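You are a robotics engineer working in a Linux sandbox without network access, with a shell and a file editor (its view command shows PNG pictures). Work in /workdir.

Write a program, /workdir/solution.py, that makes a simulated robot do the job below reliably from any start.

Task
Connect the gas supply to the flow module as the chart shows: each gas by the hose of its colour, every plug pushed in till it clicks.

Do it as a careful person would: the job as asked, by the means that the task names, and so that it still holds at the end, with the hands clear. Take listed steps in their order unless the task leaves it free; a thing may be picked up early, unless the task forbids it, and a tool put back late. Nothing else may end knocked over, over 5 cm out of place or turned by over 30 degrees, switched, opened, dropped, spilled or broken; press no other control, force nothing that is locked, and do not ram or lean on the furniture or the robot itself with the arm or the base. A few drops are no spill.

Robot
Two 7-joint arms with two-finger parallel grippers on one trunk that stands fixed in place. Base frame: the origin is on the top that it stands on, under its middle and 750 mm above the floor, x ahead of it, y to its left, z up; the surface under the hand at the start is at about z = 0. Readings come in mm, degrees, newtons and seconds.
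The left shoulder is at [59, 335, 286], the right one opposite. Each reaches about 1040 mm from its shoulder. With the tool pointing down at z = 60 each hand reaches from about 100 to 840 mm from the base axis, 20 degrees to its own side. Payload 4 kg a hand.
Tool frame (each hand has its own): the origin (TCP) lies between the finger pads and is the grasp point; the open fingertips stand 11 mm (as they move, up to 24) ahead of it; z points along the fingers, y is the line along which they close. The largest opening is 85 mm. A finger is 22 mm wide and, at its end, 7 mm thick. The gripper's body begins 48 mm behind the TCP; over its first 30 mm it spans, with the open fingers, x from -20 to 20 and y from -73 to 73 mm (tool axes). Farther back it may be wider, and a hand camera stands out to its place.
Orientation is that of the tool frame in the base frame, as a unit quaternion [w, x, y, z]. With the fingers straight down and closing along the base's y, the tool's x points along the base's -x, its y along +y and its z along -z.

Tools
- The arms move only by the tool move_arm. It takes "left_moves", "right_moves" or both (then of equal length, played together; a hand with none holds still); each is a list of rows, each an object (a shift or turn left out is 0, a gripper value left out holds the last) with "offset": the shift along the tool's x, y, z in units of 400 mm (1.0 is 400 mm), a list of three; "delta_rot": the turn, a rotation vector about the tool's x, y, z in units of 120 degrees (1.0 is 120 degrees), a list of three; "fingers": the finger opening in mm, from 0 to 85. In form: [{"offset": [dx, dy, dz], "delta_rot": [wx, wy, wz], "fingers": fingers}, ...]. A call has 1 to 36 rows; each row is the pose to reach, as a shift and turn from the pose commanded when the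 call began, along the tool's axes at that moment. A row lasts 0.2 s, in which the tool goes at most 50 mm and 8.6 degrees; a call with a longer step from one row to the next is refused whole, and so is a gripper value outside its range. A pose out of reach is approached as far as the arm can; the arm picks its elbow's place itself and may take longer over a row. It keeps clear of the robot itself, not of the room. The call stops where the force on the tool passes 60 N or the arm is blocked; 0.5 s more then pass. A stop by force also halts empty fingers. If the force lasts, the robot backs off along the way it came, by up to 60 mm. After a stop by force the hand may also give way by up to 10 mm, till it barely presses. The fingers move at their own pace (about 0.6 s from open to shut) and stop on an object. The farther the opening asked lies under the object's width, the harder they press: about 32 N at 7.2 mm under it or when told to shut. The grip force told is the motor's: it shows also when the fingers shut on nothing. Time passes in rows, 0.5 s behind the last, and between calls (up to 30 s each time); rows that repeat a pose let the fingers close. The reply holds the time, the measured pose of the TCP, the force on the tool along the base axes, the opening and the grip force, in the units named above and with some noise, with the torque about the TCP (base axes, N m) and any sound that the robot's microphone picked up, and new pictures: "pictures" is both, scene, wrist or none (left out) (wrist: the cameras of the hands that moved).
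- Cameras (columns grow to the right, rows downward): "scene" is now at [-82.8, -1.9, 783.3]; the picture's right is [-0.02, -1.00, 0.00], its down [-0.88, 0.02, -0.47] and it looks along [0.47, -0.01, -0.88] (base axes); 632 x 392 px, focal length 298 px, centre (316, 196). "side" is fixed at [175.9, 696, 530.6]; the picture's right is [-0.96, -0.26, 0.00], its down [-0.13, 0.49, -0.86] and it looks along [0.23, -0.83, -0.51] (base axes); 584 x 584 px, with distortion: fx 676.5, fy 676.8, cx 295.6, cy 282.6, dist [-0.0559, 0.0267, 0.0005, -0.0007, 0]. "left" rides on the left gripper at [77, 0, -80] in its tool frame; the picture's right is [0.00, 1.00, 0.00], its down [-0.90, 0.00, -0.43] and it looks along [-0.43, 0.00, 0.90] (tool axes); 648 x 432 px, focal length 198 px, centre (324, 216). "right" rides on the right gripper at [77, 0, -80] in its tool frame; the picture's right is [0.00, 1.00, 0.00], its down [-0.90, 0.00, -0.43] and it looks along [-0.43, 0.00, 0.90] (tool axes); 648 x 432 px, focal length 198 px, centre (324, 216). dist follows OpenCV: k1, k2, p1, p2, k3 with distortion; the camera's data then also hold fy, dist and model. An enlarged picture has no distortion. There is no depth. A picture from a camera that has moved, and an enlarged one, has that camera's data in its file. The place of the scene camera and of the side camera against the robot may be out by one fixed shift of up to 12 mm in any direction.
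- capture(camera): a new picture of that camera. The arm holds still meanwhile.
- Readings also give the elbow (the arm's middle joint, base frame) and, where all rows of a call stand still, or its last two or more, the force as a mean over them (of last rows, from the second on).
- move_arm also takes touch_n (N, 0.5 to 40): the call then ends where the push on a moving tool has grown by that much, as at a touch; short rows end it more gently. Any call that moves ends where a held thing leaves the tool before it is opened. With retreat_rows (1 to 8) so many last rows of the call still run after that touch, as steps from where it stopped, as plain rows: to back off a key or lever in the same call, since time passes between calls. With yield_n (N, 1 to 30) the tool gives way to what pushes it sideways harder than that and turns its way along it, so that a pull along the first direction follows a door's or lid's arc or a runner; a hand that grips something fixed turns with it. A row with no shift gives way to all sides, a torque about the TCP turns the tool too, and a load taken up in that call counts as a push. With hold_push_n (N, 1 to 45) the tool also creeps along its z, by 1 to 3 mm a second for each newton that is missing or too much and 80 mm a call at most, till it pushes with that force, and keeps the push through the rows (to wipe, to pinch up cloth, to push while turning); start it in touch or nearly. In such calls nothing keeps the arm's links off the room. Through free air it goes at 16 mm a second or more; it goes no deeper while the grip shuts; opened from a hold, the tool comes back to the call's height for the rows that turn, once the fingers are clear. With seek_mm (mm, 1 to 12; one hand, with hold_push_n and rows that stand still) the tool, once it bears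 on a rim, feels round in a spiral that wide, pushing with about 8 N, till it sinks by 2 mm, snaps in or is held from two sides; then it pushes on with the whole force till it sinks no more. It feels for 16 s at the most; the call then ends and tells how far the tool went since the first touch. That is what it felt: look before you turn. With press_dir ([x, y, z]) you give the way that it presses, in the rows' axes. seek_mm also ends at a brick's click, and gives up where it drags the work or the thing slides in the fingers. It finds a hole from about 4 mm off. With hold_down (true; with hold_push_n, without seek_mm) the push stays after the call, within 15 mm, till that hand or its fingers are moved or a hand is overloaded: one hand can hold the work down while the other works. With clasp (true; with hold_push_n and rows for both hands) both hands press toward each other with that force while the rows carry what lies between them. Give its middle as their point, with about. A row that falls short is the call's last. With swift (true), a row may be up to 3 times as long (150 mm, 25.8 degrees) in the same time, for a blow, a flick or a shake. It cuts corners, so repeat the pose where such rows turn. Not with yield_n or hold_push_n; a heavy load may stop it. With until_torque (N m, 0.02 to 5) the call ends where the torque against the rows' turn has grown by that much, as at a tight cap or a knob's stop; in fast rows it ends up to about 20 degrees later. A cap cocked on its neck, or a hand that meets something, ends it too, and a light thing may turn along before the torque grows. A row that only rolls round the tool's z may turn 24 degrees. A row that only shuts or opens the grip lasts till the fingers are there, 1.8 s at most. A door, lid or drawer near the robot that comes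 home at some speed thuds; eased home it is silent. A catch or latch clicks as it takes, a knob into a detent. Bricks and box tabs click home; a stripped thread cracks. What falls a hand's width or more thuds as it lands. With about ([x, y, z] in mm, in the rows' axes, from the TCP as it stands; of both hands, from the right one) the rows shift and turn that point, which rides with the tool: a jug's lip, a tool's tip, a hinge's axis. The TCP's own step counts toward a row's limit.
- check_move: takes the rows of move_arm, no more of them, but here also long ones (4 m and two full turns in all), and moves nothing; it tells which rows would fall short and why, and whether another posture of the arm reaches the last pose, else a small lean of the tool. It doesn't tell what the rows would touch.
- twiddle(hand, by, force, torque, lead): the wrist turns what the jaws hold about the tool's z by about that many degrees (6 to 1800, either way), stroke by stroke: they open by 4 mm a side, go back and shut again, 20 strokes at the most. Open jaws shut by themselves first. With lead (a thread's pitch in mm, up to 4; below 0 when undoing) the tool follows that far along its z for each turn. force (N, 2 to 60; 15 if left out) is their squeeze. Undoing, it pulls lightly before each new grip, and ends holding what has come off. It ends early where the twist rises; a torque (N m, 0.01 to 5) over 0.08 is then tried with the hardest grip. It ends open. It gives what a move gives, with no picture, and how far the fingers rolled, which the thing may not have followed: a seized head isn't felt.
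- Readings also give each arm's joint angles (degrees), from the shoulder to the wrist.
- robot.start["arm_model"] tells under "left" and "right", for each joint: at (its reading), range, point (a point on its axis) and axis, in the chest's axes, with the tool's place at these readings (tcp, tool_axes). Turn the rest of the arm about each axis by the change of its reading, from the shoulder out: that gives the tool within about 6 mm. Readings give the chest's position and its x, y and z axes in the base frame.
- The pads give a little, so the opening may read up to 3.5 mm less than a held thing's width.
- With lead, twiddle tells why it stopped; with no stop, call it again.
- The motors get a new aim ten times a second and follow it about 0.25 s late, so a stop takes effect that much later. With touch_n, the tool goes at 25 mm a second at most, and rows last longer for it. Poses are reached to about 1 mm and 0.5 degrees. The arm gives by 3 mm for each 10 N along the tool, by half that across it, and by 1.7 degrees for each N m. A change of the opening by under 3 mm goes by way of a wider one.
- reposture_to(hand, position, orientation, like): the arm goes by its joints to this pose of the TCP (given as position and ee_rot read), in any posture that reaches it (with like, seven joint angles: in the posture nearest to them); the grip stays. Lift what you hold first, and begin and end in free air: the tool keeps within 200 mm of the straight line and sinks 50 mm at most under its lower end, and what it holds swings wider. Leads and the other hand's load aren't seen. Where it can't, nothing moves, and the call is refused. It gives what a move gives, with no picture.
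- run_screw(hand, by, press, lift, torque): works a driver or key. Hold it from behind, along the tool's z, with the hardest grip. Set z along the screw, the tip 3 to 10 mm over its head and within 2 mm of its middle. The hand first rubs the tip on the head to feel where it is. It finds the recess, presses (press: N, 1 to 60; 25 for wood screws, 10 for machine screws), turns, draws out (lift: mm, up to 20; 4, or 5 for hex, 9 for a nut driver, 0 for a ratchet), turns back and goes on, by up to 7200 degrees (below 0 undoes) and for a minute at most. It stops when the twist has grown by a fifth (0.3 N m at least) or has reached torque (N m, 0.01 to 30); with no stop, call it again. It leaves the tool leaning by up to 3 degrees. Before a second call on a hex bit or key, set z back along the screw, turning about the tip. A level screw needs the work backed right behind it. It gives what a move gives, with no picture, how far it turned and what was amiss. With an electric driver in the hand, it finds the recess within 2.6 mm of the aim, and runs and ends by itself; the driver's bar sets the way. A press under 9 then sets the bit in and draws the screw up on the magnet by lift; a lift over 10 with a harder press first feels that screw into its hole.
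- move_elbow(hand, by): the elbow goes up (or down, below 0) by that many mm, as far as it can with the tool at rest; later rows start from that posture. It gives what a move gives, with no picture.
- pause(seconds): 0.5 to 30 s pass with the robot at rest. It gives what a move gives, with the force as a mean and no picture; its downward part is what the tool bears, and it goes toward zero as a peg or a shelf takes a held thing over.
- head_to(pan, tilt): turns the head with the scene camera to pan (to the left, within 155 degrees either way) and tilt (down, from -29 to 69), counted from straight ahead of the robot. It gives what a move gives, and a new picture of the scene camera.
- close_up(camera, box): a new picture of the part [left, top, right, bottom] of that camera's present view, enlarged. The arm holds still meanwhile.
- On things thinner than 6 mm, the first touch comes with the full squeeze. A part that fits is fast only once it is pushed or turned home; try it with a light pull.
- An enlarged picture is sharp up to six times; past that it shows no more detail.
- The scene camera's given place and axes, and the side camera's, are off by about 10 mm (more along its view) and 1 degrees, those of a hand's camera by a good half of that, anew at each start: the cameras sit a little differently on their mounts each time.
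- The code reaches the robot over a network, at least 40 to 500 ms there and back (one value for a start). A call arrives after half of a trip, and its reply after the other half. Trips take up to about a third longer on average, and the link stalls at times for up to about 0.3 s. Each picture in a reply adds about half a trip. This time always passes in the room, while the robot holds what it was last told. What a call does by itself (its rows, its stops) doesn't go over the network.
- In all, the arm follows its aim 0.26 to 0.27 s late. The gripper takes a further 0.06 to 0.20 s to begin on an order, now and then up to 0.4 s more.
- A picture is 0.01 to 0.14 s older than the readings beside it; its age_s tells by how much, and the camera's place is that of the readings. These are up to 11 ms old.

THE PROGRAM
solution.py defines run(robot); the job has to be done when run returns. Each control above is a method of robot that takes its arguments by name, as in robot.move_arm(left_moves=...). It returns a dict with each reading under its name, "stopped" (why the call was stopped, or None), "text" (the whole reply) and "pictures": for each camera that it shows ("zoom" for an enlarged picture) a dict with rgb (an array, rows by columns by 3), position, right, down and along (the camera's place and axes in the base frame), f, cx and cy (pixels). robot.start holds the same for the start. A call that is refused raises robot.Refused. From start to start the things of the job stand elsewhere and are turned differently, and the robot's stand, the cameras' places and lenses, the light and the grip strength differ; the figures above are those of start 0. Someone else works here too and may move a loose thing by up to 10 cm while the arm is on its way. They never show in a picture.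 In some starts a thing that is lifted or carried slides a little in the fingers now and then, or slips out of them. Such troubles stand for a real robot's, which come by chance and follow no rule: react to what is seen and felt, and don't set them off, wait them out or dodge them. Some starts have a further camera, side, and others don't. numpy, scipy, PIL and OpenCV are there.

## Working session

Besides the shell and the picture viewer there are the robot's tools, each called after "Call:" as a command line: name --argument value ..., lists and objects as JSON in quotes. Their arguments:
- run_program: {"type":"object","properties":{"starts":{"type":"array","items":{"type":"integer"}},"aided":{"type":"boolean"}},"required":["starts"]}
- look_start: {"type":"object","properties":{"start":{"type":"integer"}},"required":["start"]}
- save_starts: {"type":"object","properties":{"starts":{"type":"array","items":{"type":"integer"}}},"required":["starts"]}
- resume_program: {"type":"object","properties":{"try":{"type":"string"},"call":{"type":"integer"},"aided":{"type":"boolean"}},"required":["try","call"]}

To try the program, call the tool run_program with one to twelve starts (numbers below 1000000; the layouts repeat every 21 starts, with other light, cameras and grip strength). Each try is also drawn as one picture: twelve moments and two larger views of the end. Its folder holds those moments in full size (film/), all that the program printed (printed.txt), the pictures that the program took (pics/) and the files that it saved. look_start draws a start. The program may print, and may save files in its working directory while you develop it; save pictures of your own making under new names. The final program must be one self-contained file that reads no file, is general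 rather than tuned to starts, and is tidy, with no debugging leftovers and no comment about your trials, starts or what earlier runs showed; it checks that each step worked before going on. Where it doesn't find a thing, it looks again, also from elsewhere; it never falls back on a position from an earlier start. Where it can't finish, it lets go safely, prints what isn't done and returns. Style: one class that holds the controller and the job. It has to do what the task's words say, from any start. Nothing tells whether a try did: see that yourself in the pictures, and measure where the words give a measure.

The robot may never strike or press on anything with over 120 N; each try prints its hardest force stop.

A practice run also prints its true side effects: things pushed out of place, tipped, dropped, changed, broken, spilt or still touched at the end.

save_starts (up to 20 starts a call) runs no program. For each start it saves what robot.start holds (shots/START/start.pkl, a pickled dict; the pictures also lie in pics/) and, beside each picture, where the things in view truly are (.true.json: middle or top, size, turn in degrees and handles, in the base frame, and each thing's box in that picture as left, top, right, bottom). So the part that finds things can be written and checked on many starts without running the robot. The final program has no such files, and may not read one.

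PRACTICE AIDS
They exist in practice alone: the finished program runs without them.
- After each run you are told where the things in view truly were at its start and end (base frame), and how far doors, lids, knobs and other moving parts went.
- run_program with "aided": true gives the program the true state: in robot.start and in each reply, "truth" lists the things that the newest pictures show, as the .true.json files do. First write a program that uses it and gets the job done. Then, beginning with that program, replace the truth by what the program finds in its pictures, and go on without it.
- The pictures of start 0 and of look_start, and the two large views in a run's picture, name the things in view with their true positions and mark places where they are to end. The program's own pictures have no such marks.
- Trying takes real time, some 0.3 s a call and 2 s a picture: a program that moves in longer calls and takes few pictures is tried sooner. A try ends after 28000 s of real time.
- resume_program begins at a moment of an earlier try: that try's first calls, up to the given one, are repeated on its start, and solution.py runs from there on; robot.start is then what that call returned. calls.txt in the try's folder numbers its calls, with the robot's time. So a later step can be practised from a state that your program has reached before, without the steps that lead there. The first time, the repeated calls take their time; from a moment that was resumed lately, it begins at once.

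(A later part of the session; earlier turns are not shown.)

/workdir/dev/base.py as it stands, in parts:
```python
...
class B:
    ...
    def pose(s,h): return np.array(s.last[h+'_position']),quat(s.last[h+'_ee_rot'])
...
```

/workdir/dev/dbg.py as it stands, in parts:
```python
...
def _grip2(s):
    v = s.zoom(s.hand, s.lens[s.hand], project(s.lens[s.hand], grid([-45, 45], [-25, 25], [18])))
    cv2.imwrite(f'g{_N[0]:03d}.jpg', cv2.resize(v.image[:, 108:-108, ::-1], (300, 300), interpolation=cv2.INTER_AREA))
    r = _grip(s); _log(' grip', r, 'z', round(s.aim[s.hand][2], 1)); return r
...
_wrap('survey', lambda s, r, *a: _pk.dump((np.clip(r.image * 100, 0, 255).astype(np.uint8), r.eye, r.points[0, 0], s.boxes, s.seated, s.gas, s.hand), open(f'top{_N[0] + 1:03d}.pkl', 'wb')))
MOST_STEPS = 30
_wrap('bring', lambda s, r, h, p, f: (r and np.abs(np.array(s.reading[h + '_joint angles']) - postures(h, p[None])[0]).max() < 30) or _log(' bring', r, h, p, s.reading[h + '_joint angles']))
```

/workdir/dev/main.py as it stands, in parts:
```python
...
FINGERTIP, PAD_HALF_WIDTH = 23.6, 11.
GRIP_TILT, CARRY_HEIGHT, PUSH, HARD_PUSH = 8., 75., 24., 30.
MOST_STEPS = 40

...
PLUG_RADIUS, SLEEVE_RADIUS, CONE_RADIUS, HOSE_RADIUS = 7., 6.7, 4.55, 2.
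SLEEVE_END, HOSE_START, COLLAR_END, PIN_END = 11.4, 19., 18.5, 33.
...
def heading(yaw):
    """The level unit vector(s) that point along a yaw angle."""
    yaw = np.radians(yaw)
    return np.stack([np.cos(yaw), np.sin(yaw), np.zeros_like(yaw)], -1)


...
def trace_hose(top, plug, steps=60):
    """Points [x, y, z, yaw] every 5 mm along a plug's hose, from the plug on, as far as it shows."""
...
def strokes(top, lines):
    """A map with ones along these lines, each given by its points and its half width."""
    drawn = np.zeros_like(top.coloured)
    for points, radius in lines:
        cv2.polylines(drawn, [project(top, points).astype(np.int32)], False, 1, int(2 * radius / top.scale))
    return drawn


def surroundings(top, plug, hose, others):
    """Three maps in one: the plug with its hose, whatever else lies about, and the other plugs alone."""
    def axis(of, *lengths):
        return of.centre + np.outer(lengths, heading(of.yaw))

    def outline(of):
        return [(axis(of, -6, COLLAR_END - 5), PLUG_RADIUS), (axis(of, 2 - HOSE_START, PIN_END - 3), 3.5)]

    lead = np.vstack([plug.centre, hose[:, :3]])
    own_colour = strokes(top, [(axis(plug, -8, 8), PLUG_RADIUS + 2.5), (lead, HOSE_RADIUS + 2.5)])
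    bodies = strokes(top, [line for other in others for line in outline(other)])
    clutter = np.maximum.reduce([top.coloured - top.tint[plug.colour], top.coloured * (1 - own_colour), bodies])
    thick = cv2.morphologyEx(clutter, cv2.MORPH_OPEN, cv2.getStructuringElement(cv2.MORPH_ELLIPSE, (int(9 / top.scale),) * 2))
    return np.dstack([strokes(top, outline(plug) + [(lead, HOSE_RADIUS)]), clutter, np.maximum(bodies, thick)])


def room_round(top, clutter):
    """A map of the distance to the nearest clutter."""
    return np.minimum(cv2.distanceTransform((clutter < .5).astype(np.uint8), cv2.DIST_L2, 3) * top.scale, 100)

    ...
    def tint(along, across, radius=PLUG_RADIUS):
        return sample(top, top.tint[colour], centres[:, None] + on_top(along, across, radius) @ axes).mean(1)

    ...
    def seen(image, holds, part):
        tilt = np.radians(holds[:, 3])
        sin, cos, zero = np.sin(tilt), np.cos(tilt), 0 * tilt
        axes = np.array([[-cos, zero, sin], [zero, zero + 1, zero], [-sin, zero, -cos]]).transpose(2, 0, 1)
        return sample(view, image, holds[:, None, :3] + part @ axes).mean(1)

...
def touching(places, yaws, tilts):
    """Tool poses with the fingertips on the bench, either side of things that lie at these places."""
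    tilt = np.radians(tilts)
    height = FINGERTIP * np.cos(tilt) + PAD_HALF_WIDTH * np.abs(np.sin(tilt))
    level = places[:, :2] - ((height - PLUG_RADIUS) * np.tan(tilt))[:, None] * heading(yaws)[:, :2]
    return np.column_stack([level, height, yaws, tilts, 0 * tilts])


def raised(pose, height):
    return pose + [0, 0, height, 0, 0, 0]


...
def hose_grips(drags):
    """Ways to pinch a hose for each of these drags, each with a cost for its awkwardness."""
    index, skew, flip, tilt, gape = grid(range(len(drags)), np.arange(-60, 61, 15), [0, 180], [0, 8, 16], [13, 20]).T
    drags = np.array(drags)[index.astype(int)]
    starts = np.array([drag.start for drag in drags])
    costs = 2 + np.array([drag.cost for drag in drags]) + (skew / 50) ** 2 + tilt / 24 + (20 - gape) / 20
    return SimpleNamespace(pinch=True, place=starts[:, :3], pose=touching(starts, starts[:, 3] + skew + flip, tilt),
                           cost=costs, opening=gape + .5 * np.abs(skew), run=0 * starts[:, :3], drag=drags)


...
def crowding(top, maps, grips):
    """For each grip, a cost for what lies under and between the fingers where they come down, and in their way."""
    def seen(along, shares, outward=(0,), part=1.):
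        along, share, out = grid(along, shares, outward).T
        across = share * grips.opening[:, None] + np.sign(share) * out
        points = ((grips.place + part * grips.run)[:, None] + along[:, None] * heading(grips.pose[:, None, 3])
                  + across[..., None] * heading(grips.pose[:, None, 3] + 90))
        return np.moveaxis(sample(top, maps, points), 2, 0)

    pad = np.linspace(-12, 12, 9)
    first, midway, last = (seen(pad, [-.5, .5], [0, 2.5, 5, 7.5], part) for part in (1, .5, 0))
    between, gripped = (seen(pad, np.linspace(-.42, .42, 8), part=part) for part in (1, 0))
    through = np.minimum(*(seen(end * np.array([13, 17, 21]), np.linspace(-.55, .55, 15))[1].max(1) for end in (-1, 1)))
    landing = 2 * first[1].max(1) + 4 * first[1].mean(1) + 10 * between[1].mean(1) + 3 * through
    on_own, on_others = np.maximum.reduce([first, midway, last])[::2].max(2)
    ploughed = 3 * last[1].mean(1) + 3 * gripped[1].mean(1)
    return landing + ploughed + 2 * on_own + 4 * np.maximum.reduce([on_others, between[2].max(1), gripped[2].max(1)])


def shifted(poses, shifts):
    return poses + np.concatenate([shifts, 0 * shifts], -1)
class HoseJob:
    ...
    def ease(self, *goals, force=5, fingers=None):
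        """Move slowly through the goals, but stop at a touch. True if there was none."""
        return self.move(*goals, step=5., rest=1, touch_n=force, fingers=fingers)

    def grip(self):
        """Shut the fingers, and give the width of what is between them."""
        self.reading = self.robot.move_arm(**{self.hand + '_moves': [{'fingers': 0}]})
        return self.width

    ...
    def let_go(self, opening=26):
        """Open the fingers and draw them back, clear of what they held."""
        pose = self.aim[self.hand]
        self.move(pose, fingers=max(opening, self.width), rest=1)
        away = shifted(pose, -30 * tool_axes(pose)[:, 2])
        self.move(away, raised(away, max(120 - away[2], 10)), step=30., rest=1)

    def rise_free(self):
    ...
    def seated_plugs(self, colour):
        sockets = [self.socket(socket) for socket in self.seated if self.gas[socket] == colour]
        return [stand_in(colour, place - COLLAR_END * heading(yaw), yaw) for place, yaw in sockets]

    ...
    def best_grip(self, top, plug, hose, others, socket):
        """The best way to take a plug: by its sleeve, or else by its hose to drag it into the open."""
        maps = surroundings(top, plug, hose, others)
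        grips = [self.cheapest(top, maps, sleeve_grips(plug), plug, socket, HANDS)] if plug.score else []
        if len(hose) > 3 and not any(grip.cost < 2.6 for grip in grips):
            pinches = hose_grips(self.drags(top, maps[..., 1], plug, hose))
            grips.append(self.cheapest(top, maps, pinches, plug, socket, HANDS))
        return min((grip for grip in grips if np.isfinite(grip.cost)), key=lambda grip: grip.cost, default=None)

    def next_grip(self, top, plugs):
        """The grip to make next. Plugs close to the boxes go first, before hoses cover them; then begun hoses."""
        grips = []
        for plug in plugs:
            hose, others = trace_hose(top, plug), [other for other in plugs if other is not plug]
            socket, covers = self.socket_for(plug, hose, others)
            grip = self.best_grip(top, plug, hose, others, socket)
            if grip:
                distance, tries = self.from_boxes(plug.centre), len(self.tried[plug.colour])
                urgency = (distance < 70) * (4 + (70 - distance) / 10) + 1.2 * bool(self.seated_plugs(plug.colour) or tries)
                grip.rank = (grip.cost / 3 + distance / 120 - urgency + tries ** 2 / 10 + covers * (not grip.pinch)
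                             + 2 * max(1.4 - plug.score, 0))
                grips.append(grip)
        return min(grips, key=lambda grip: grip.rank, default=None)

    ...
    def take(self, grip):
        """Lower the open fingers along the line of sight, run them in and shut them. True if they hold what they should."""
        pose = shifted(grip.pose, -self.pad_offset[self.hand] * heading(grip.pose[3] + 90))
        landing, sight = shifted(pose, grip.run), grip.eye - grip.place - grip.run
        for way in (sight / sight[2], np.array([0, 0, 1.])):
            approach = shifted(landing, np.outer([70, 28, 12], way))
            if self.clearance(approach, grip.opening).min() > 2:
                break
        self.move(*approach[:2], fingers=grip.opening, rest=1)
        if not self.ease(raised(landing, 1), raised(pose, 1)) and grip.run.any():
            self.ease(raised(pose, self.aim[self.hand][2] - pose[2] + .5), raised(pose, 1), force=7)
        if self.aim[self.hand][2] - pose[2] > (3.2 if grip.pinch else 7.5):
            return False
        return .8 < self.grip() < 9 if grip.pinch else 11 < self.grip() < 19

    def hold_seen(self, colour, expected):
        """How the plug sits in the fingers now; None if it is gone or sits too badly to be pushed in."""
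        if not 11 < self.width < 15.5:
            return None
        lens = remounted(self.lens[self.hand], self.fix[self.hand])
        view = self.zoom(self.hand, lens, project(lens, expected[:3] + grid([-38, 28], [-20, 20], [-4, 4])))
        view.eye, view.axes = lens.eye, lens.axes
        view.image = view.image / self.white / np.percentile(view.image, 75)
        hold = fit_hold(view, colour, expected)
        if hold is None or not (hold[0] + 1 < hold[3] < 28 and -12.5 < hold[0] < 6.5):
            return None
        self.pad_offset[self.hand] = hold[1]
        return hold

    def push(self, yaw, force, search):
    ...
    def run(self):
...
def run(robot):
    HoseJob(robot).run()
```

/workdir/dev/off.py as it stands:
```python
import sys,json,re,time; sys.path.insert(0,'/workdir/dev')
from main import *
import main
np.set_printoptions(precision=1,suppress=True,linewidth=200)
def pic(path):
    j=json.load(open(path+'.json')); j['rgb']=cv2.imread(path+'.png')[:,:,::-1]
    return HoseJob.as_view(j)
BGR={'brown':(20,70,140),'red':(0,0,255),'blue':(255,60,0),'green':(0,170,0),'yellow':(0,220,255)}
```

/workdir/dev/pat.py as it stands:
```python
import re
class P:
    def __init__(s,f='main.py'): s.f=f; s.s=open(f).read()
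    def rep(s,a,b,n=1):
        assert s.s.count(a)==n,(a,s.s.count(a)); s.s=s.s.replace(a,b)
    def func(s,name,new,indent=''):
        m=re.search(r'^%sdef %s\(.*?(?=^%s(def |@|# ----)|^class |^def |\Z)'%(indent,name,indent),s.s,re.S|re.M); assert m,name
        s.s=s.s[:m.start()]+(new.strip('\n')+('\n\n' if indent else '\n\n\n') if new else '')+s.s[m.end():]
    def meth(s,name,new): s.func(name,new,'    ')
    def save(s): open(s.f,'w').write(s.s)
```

View /tmp/a.png

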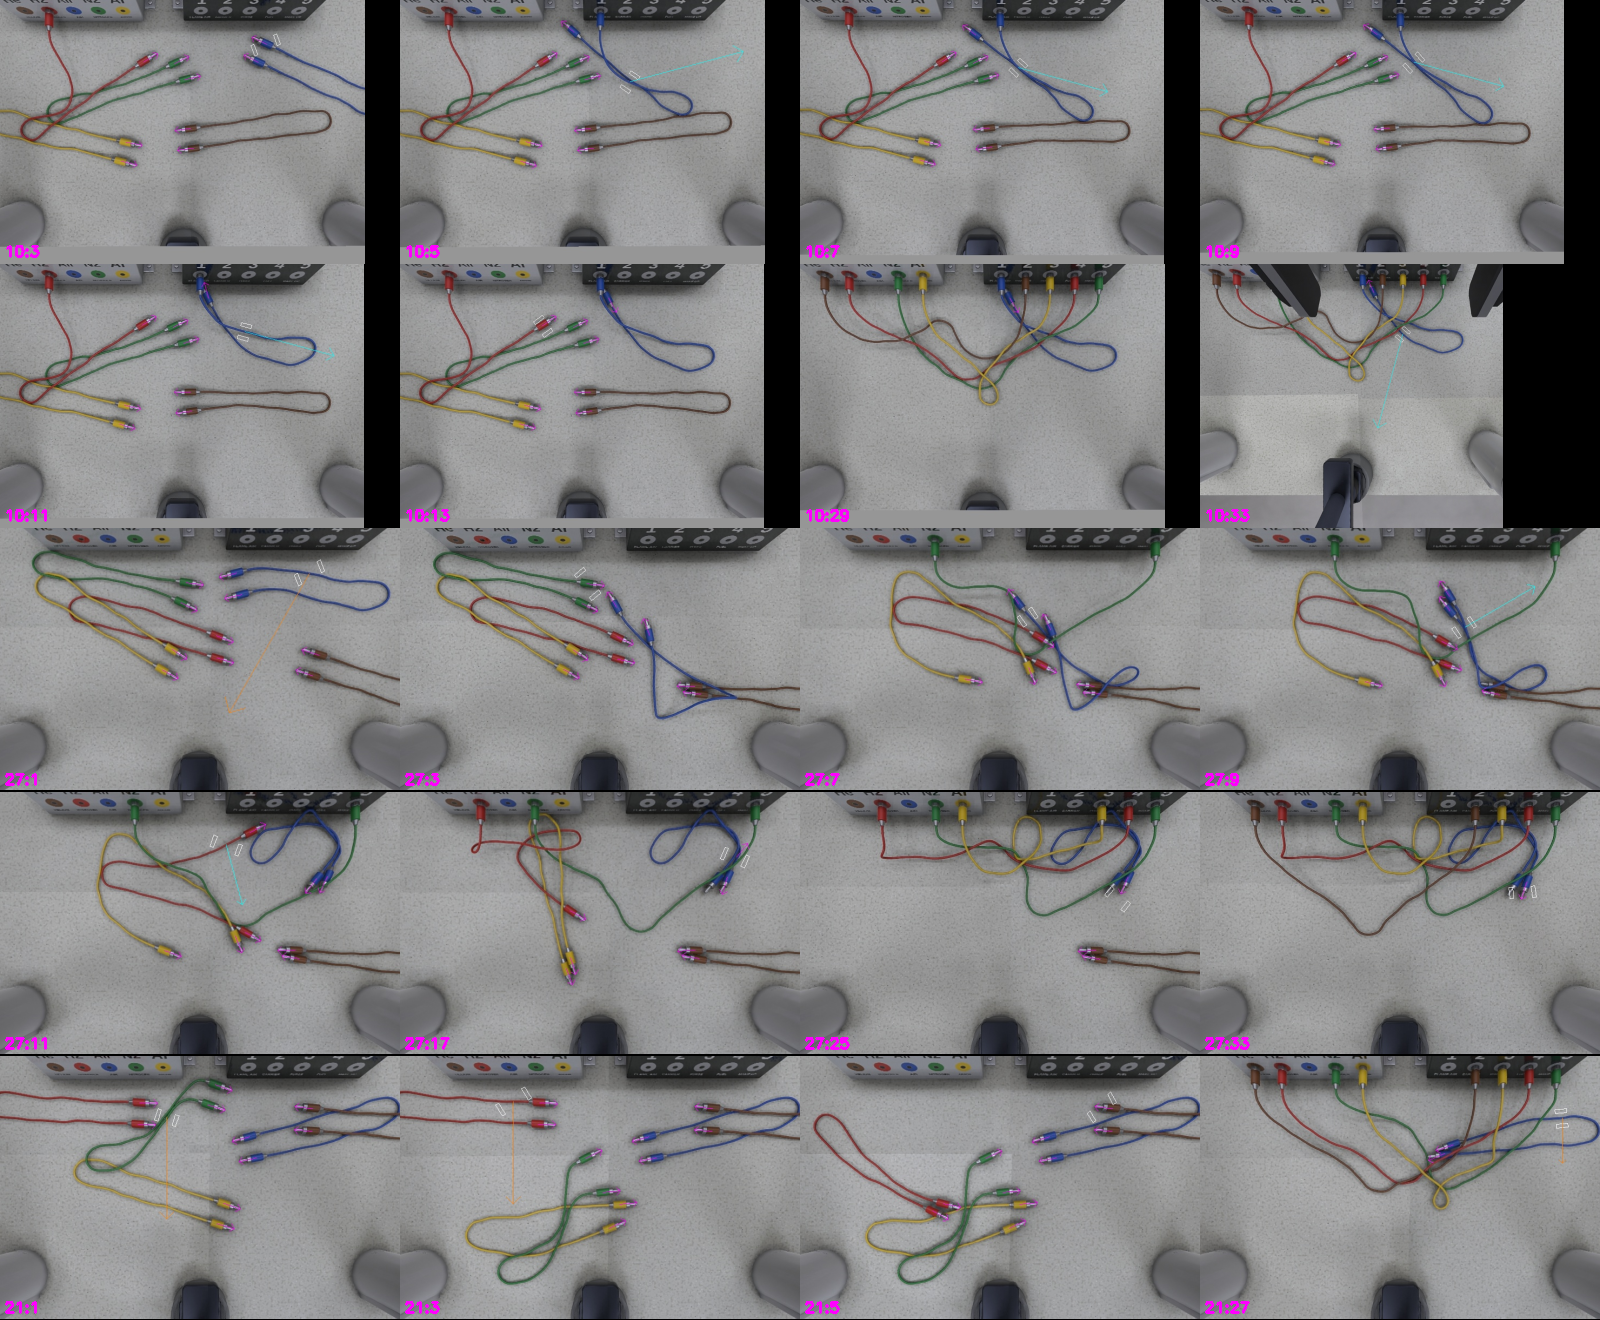

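```bash
cd /workdir/dev; cat > p6.py <<'E'
from pat import P
p=P()
p.func('surroundings','''
def surroundings(top, plug, hose, others):
    """Three maps in one: the plug with its hose, whatever else lies about, and the other plugs alone."""
    def axis(of, *lengths):
        return of.centre + np.outer(lengths, heading(of.yaw))

    def outline(of):
        return [(axis(of, -6, COLLAR_END - 5), PLUG_RADIUS), (axis(of, 2 - HOSE_START, PIN_END - 3), 3.5)]

    lead = np.vstack([plug.centre, hose[:, :3]])
    own = np.maximum(strokes(top, outline(plug)), .5 * strokes(top, [(lead, HOSE_RADIUS)]))
    own_colour = strokes(top, [(axis(plug, -8, 8), PLUG_RADIUS + 2.5), (lead, HOSE_RADIUS + 2.5)])
    other_end = strokes(top, [(trace_hose(top, other, 42)[:, :3], HOSE_RADIUS) for other in others
                              if other.colour == plug.colour])
    bodies = strokes(top, [line for other in others for line in outline(other)])
    clutter = np.maximum.reduce([top.coloured - top.tint[plug.colour], top.coloured * (1 - own_colour), bodies, other_end])
    disc = cv2.getStructuringElement(cv2.MORPH_ELLIPSE, (int(9 / top.scale),) * 2)
    return np.dstack([own, clutter, np.maximum(bodies, cv2.morphologyEx(clutter, cv2.MORPH_OPEN, disc))])
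''')
p.rep('''    on_own, on_others = np.maximum.reduce([first, midway, last])[::2].max(2)
    ploughed = 3 * last[1].mean(1) + 3 * gripped[1].mean(1)
    return landing + ploughed + 2 * on_own + 4 * np.maximum.reduce([on_others, between[2].max(1), gripped[2].max(1)])
''','''    ploughed = 3 * last[1].mean(1) + 3 * gripped[1].mean(1)
    on_own = np.hstack([first[0], midway[0], last[0]]).max(1)
    on_others = np.hstack([first[2], midway[2], last[2], between[2], gripped[2], .3 * seen(pad, [-.5, .5], [10, 13])[2]]).max(1)
    return landing + ploughed + 3.5 * on_own + 4 * on_others
''')
p.rep('''    return SimpleNamespace(pinch=True, place=starts[:, :3], pose=touching(starts, starts[:, 3] + skew + flip, tilt),
                           cost=costs, opening=gape + .5 * np.abs(skew), run=0 * starts[:, :3], drag=drags)
''','''    openings = (gape + 2 * PAD_HALF_WIDTH * np.abs(np.sin(np.radians(skew)))) / np.cos(np.radians(skew))
    return SimpleNamespace(pinch=True, place=starts[:, :3], pose=touching(starts, starts[:, 3] + skew + flip, tilt),
                           cost=costs, opening=openings, run=0 * starts[:, :3], drag=drags)
''')
p.rep("np.arange(-60, 61, 15), [0, 180], [0, 8, 16], [13, 20])","np.arange(-56, 57, 14), [0, 180], [0, 8, 16], [13, 20])")
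p.rep("        maps = surroundings(top, plug, hose, others)\n","        maps = surroundings(top, plug, hose, others + self.seated_plugs(plug.colour))\n")
p.rep('''        if not self.ease(raised(landing, 1), raised(pose, 1)) and grip.run.any():
            self.ease(raised(pose, self.aim[self.hand][2] - pose[2] + .5), raised(pose, 1), force=7)
''','''        if not self.ease(raised(landing, 1), raised(pose, 1)) and grip.run.any():
            self.ease(raised(pose, self.aim[self.hand][2] - pose[2] + .5), raised(pose, 1), force=7)
        if not self.reading['stopped'] and self.aim[self.hand][2] - pose[2] > 2:
            self.ease(raised(pose, 1))
''')
p.rep('''        if hold is None or not (hold[0] + 1 < hold[3] < 28 and -12.5 < hold[0] < 6.5):
            return None
        self.pad_offset[self.hand] = hold[1]
        return hold
''','''        if hold is None or not (hold[0] - 2 < hold[3] < 28 and -12.5 < hold[0] < 6.5):
            return None
        self.pad_offset[self.hand] = hold[1]
        return np.append(hold[:3], max(hold[3], hold[0] + 1))
''')
p.rep('''            pose = self.aim[self.hand]
            taut = np.linalg.norm(self.reading[self.hand + '_ft_force']) > 5
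            if not taut and (not self.seated or self.ease(raised(pose, max(260 - pose[2], 5)), fingers=85)):
                return
''','''            pose = self.aim[self.hand]
            if np.linalg.norm(self.reading[self.hand + '_ft_force']) < 5:
                if not self.seated or self.ease(raised(pose, 140), fingers=85) or not self.reading['stopped']:
                    return
''')
p.rep('''                urgency = (distance < 70) * (4 + (70 - distance) / 10) + 1.2 * bool(self.seated_plugs(plug.colour) or tries)
''','''                urgency = ((distance < 70) * (4 + (70 - distance) / 10) + 2.5 * (plug.centre[0] < 70)
                           + 1.2 * bool(self.seated_plugs(plug.colour) or tries))
''')
p.rep("MOST_STEPS = 40","MOST_STEPS = 60")
p.save()
d=P('dbg.py'); d.rep("v.image[:, 108:-108, ::-1]","v.image[:, 108:-108, ::-1].astype(np.uint8)"); d.rep("MOST_STEPS = 30","MOST_STEPS = 36"); d.save()
E
python p6.py; python t8.py 015_start10 5 7 9 11 29 015_start27 1 17 015_start29 1 17 015_start21 27 014_start0 9 11 | sed 's/pose \[[^]]*\]//; s/\/tmp.*//' | grep NEXT; grep -h -A3 "STOP None  *heard\|STOP None" ../runs/015_start12/log.txt | cut -c1-250 | head
```

```text
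[0] NEXT seated 2 loose 8 blue at [449.3  17.5] yaw 48 sc 1.59 -> (0, 2) right reach 248  open 20 cost 10.61 run 0 
[0] NEXT seated 2 loose 8 blue at [444.7  12.5] yaw 51 sc 1.61 -> (0, 2) left reach 79  open 34 cost 8.76 run 0 
[0] NEXT seated 2 loose 8 blue at [446.5   9.9] yaw 53 sc 1.62 -> (0, 2) left reach 79  open 47 cost 9.22 run 0 
[0] NEXT seated 2 loose 8 blue at [446.7 -52.9] yaw 11 sc 1.26 -> (0, 2) left reach 192  open 34 cost 9.46 run 0 
[0] NEXT seated 9 loose 1 None 
[0] NEXT seated 0 loose 10 blue at [381.4 -67.9] yaw 103 sc 1.66 -> (0, 2) right reach 137  open 68 cost 6.11 run 0 
[0] NEXT seated 3 loose 7 red at [245.8  55.1] yaw -119 sc 1.55 -> (1, 3) right reach 0  open 25 cost 1.50 run 18 
[0] NEXT seated 0 loose 10 red at [386.3  76.9] yaw -93 sc 1.63 -> (0, 1) right reach 109  open 68 cost 7.53 run 0 
[0] NEXT seated 4 loose 6 green at [288.3  -8.5] yaw -90 sc 1.62 -> (0, 3) right reach 0  open 20 cost 1.15 run 18 
[0] NEXT seated 8 loose 2 blue at [301.7 -98.1] yaw 109 sc 1.41 -> (1, 0) right reach 212  open 20 cost 9.77 run 0 
[0] NEXT seated 2 loose 8 red at [332.3 112.5] yaw -82 sc 1.65 -> (1, 3) right reach 0  open 25 cost 0.47 run 0 
[0] NEXT seated 2 loose 8 red at [332.7 112.5] yaw -82 sc 1.67 -> (1, 3) right reach 0  open 25 cost 0.47 run 0 
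[470]    play STOP None heard None {'right': array([ -1.4,  -1.9, -51.1,   0.3,  -0.3,  -0.1])} {'right': [-0.1, -0.3, -0.5]}
[470]  ease [ -1.4  -1.9 -51.1]
[488] NEXT seated 7 loose 3 yellow at [298.3 215.9] yaw -127 sc 1.60 -> (0, 4) right reach 0 pose [ 299.9  217.9   24.9 -127.2    8.     0. ] open 25 cost 0.42 run 0 d021_map.jpg
[498]  refined yellow at [299.  217.4] yaw -128 sc 1.62 -> (0, 4) right reach 0 pose [ 300.5  219.4   24.9 -127.8    8.     0. ] open 25 cost 0.00 run 0 d022_near.jpg
```

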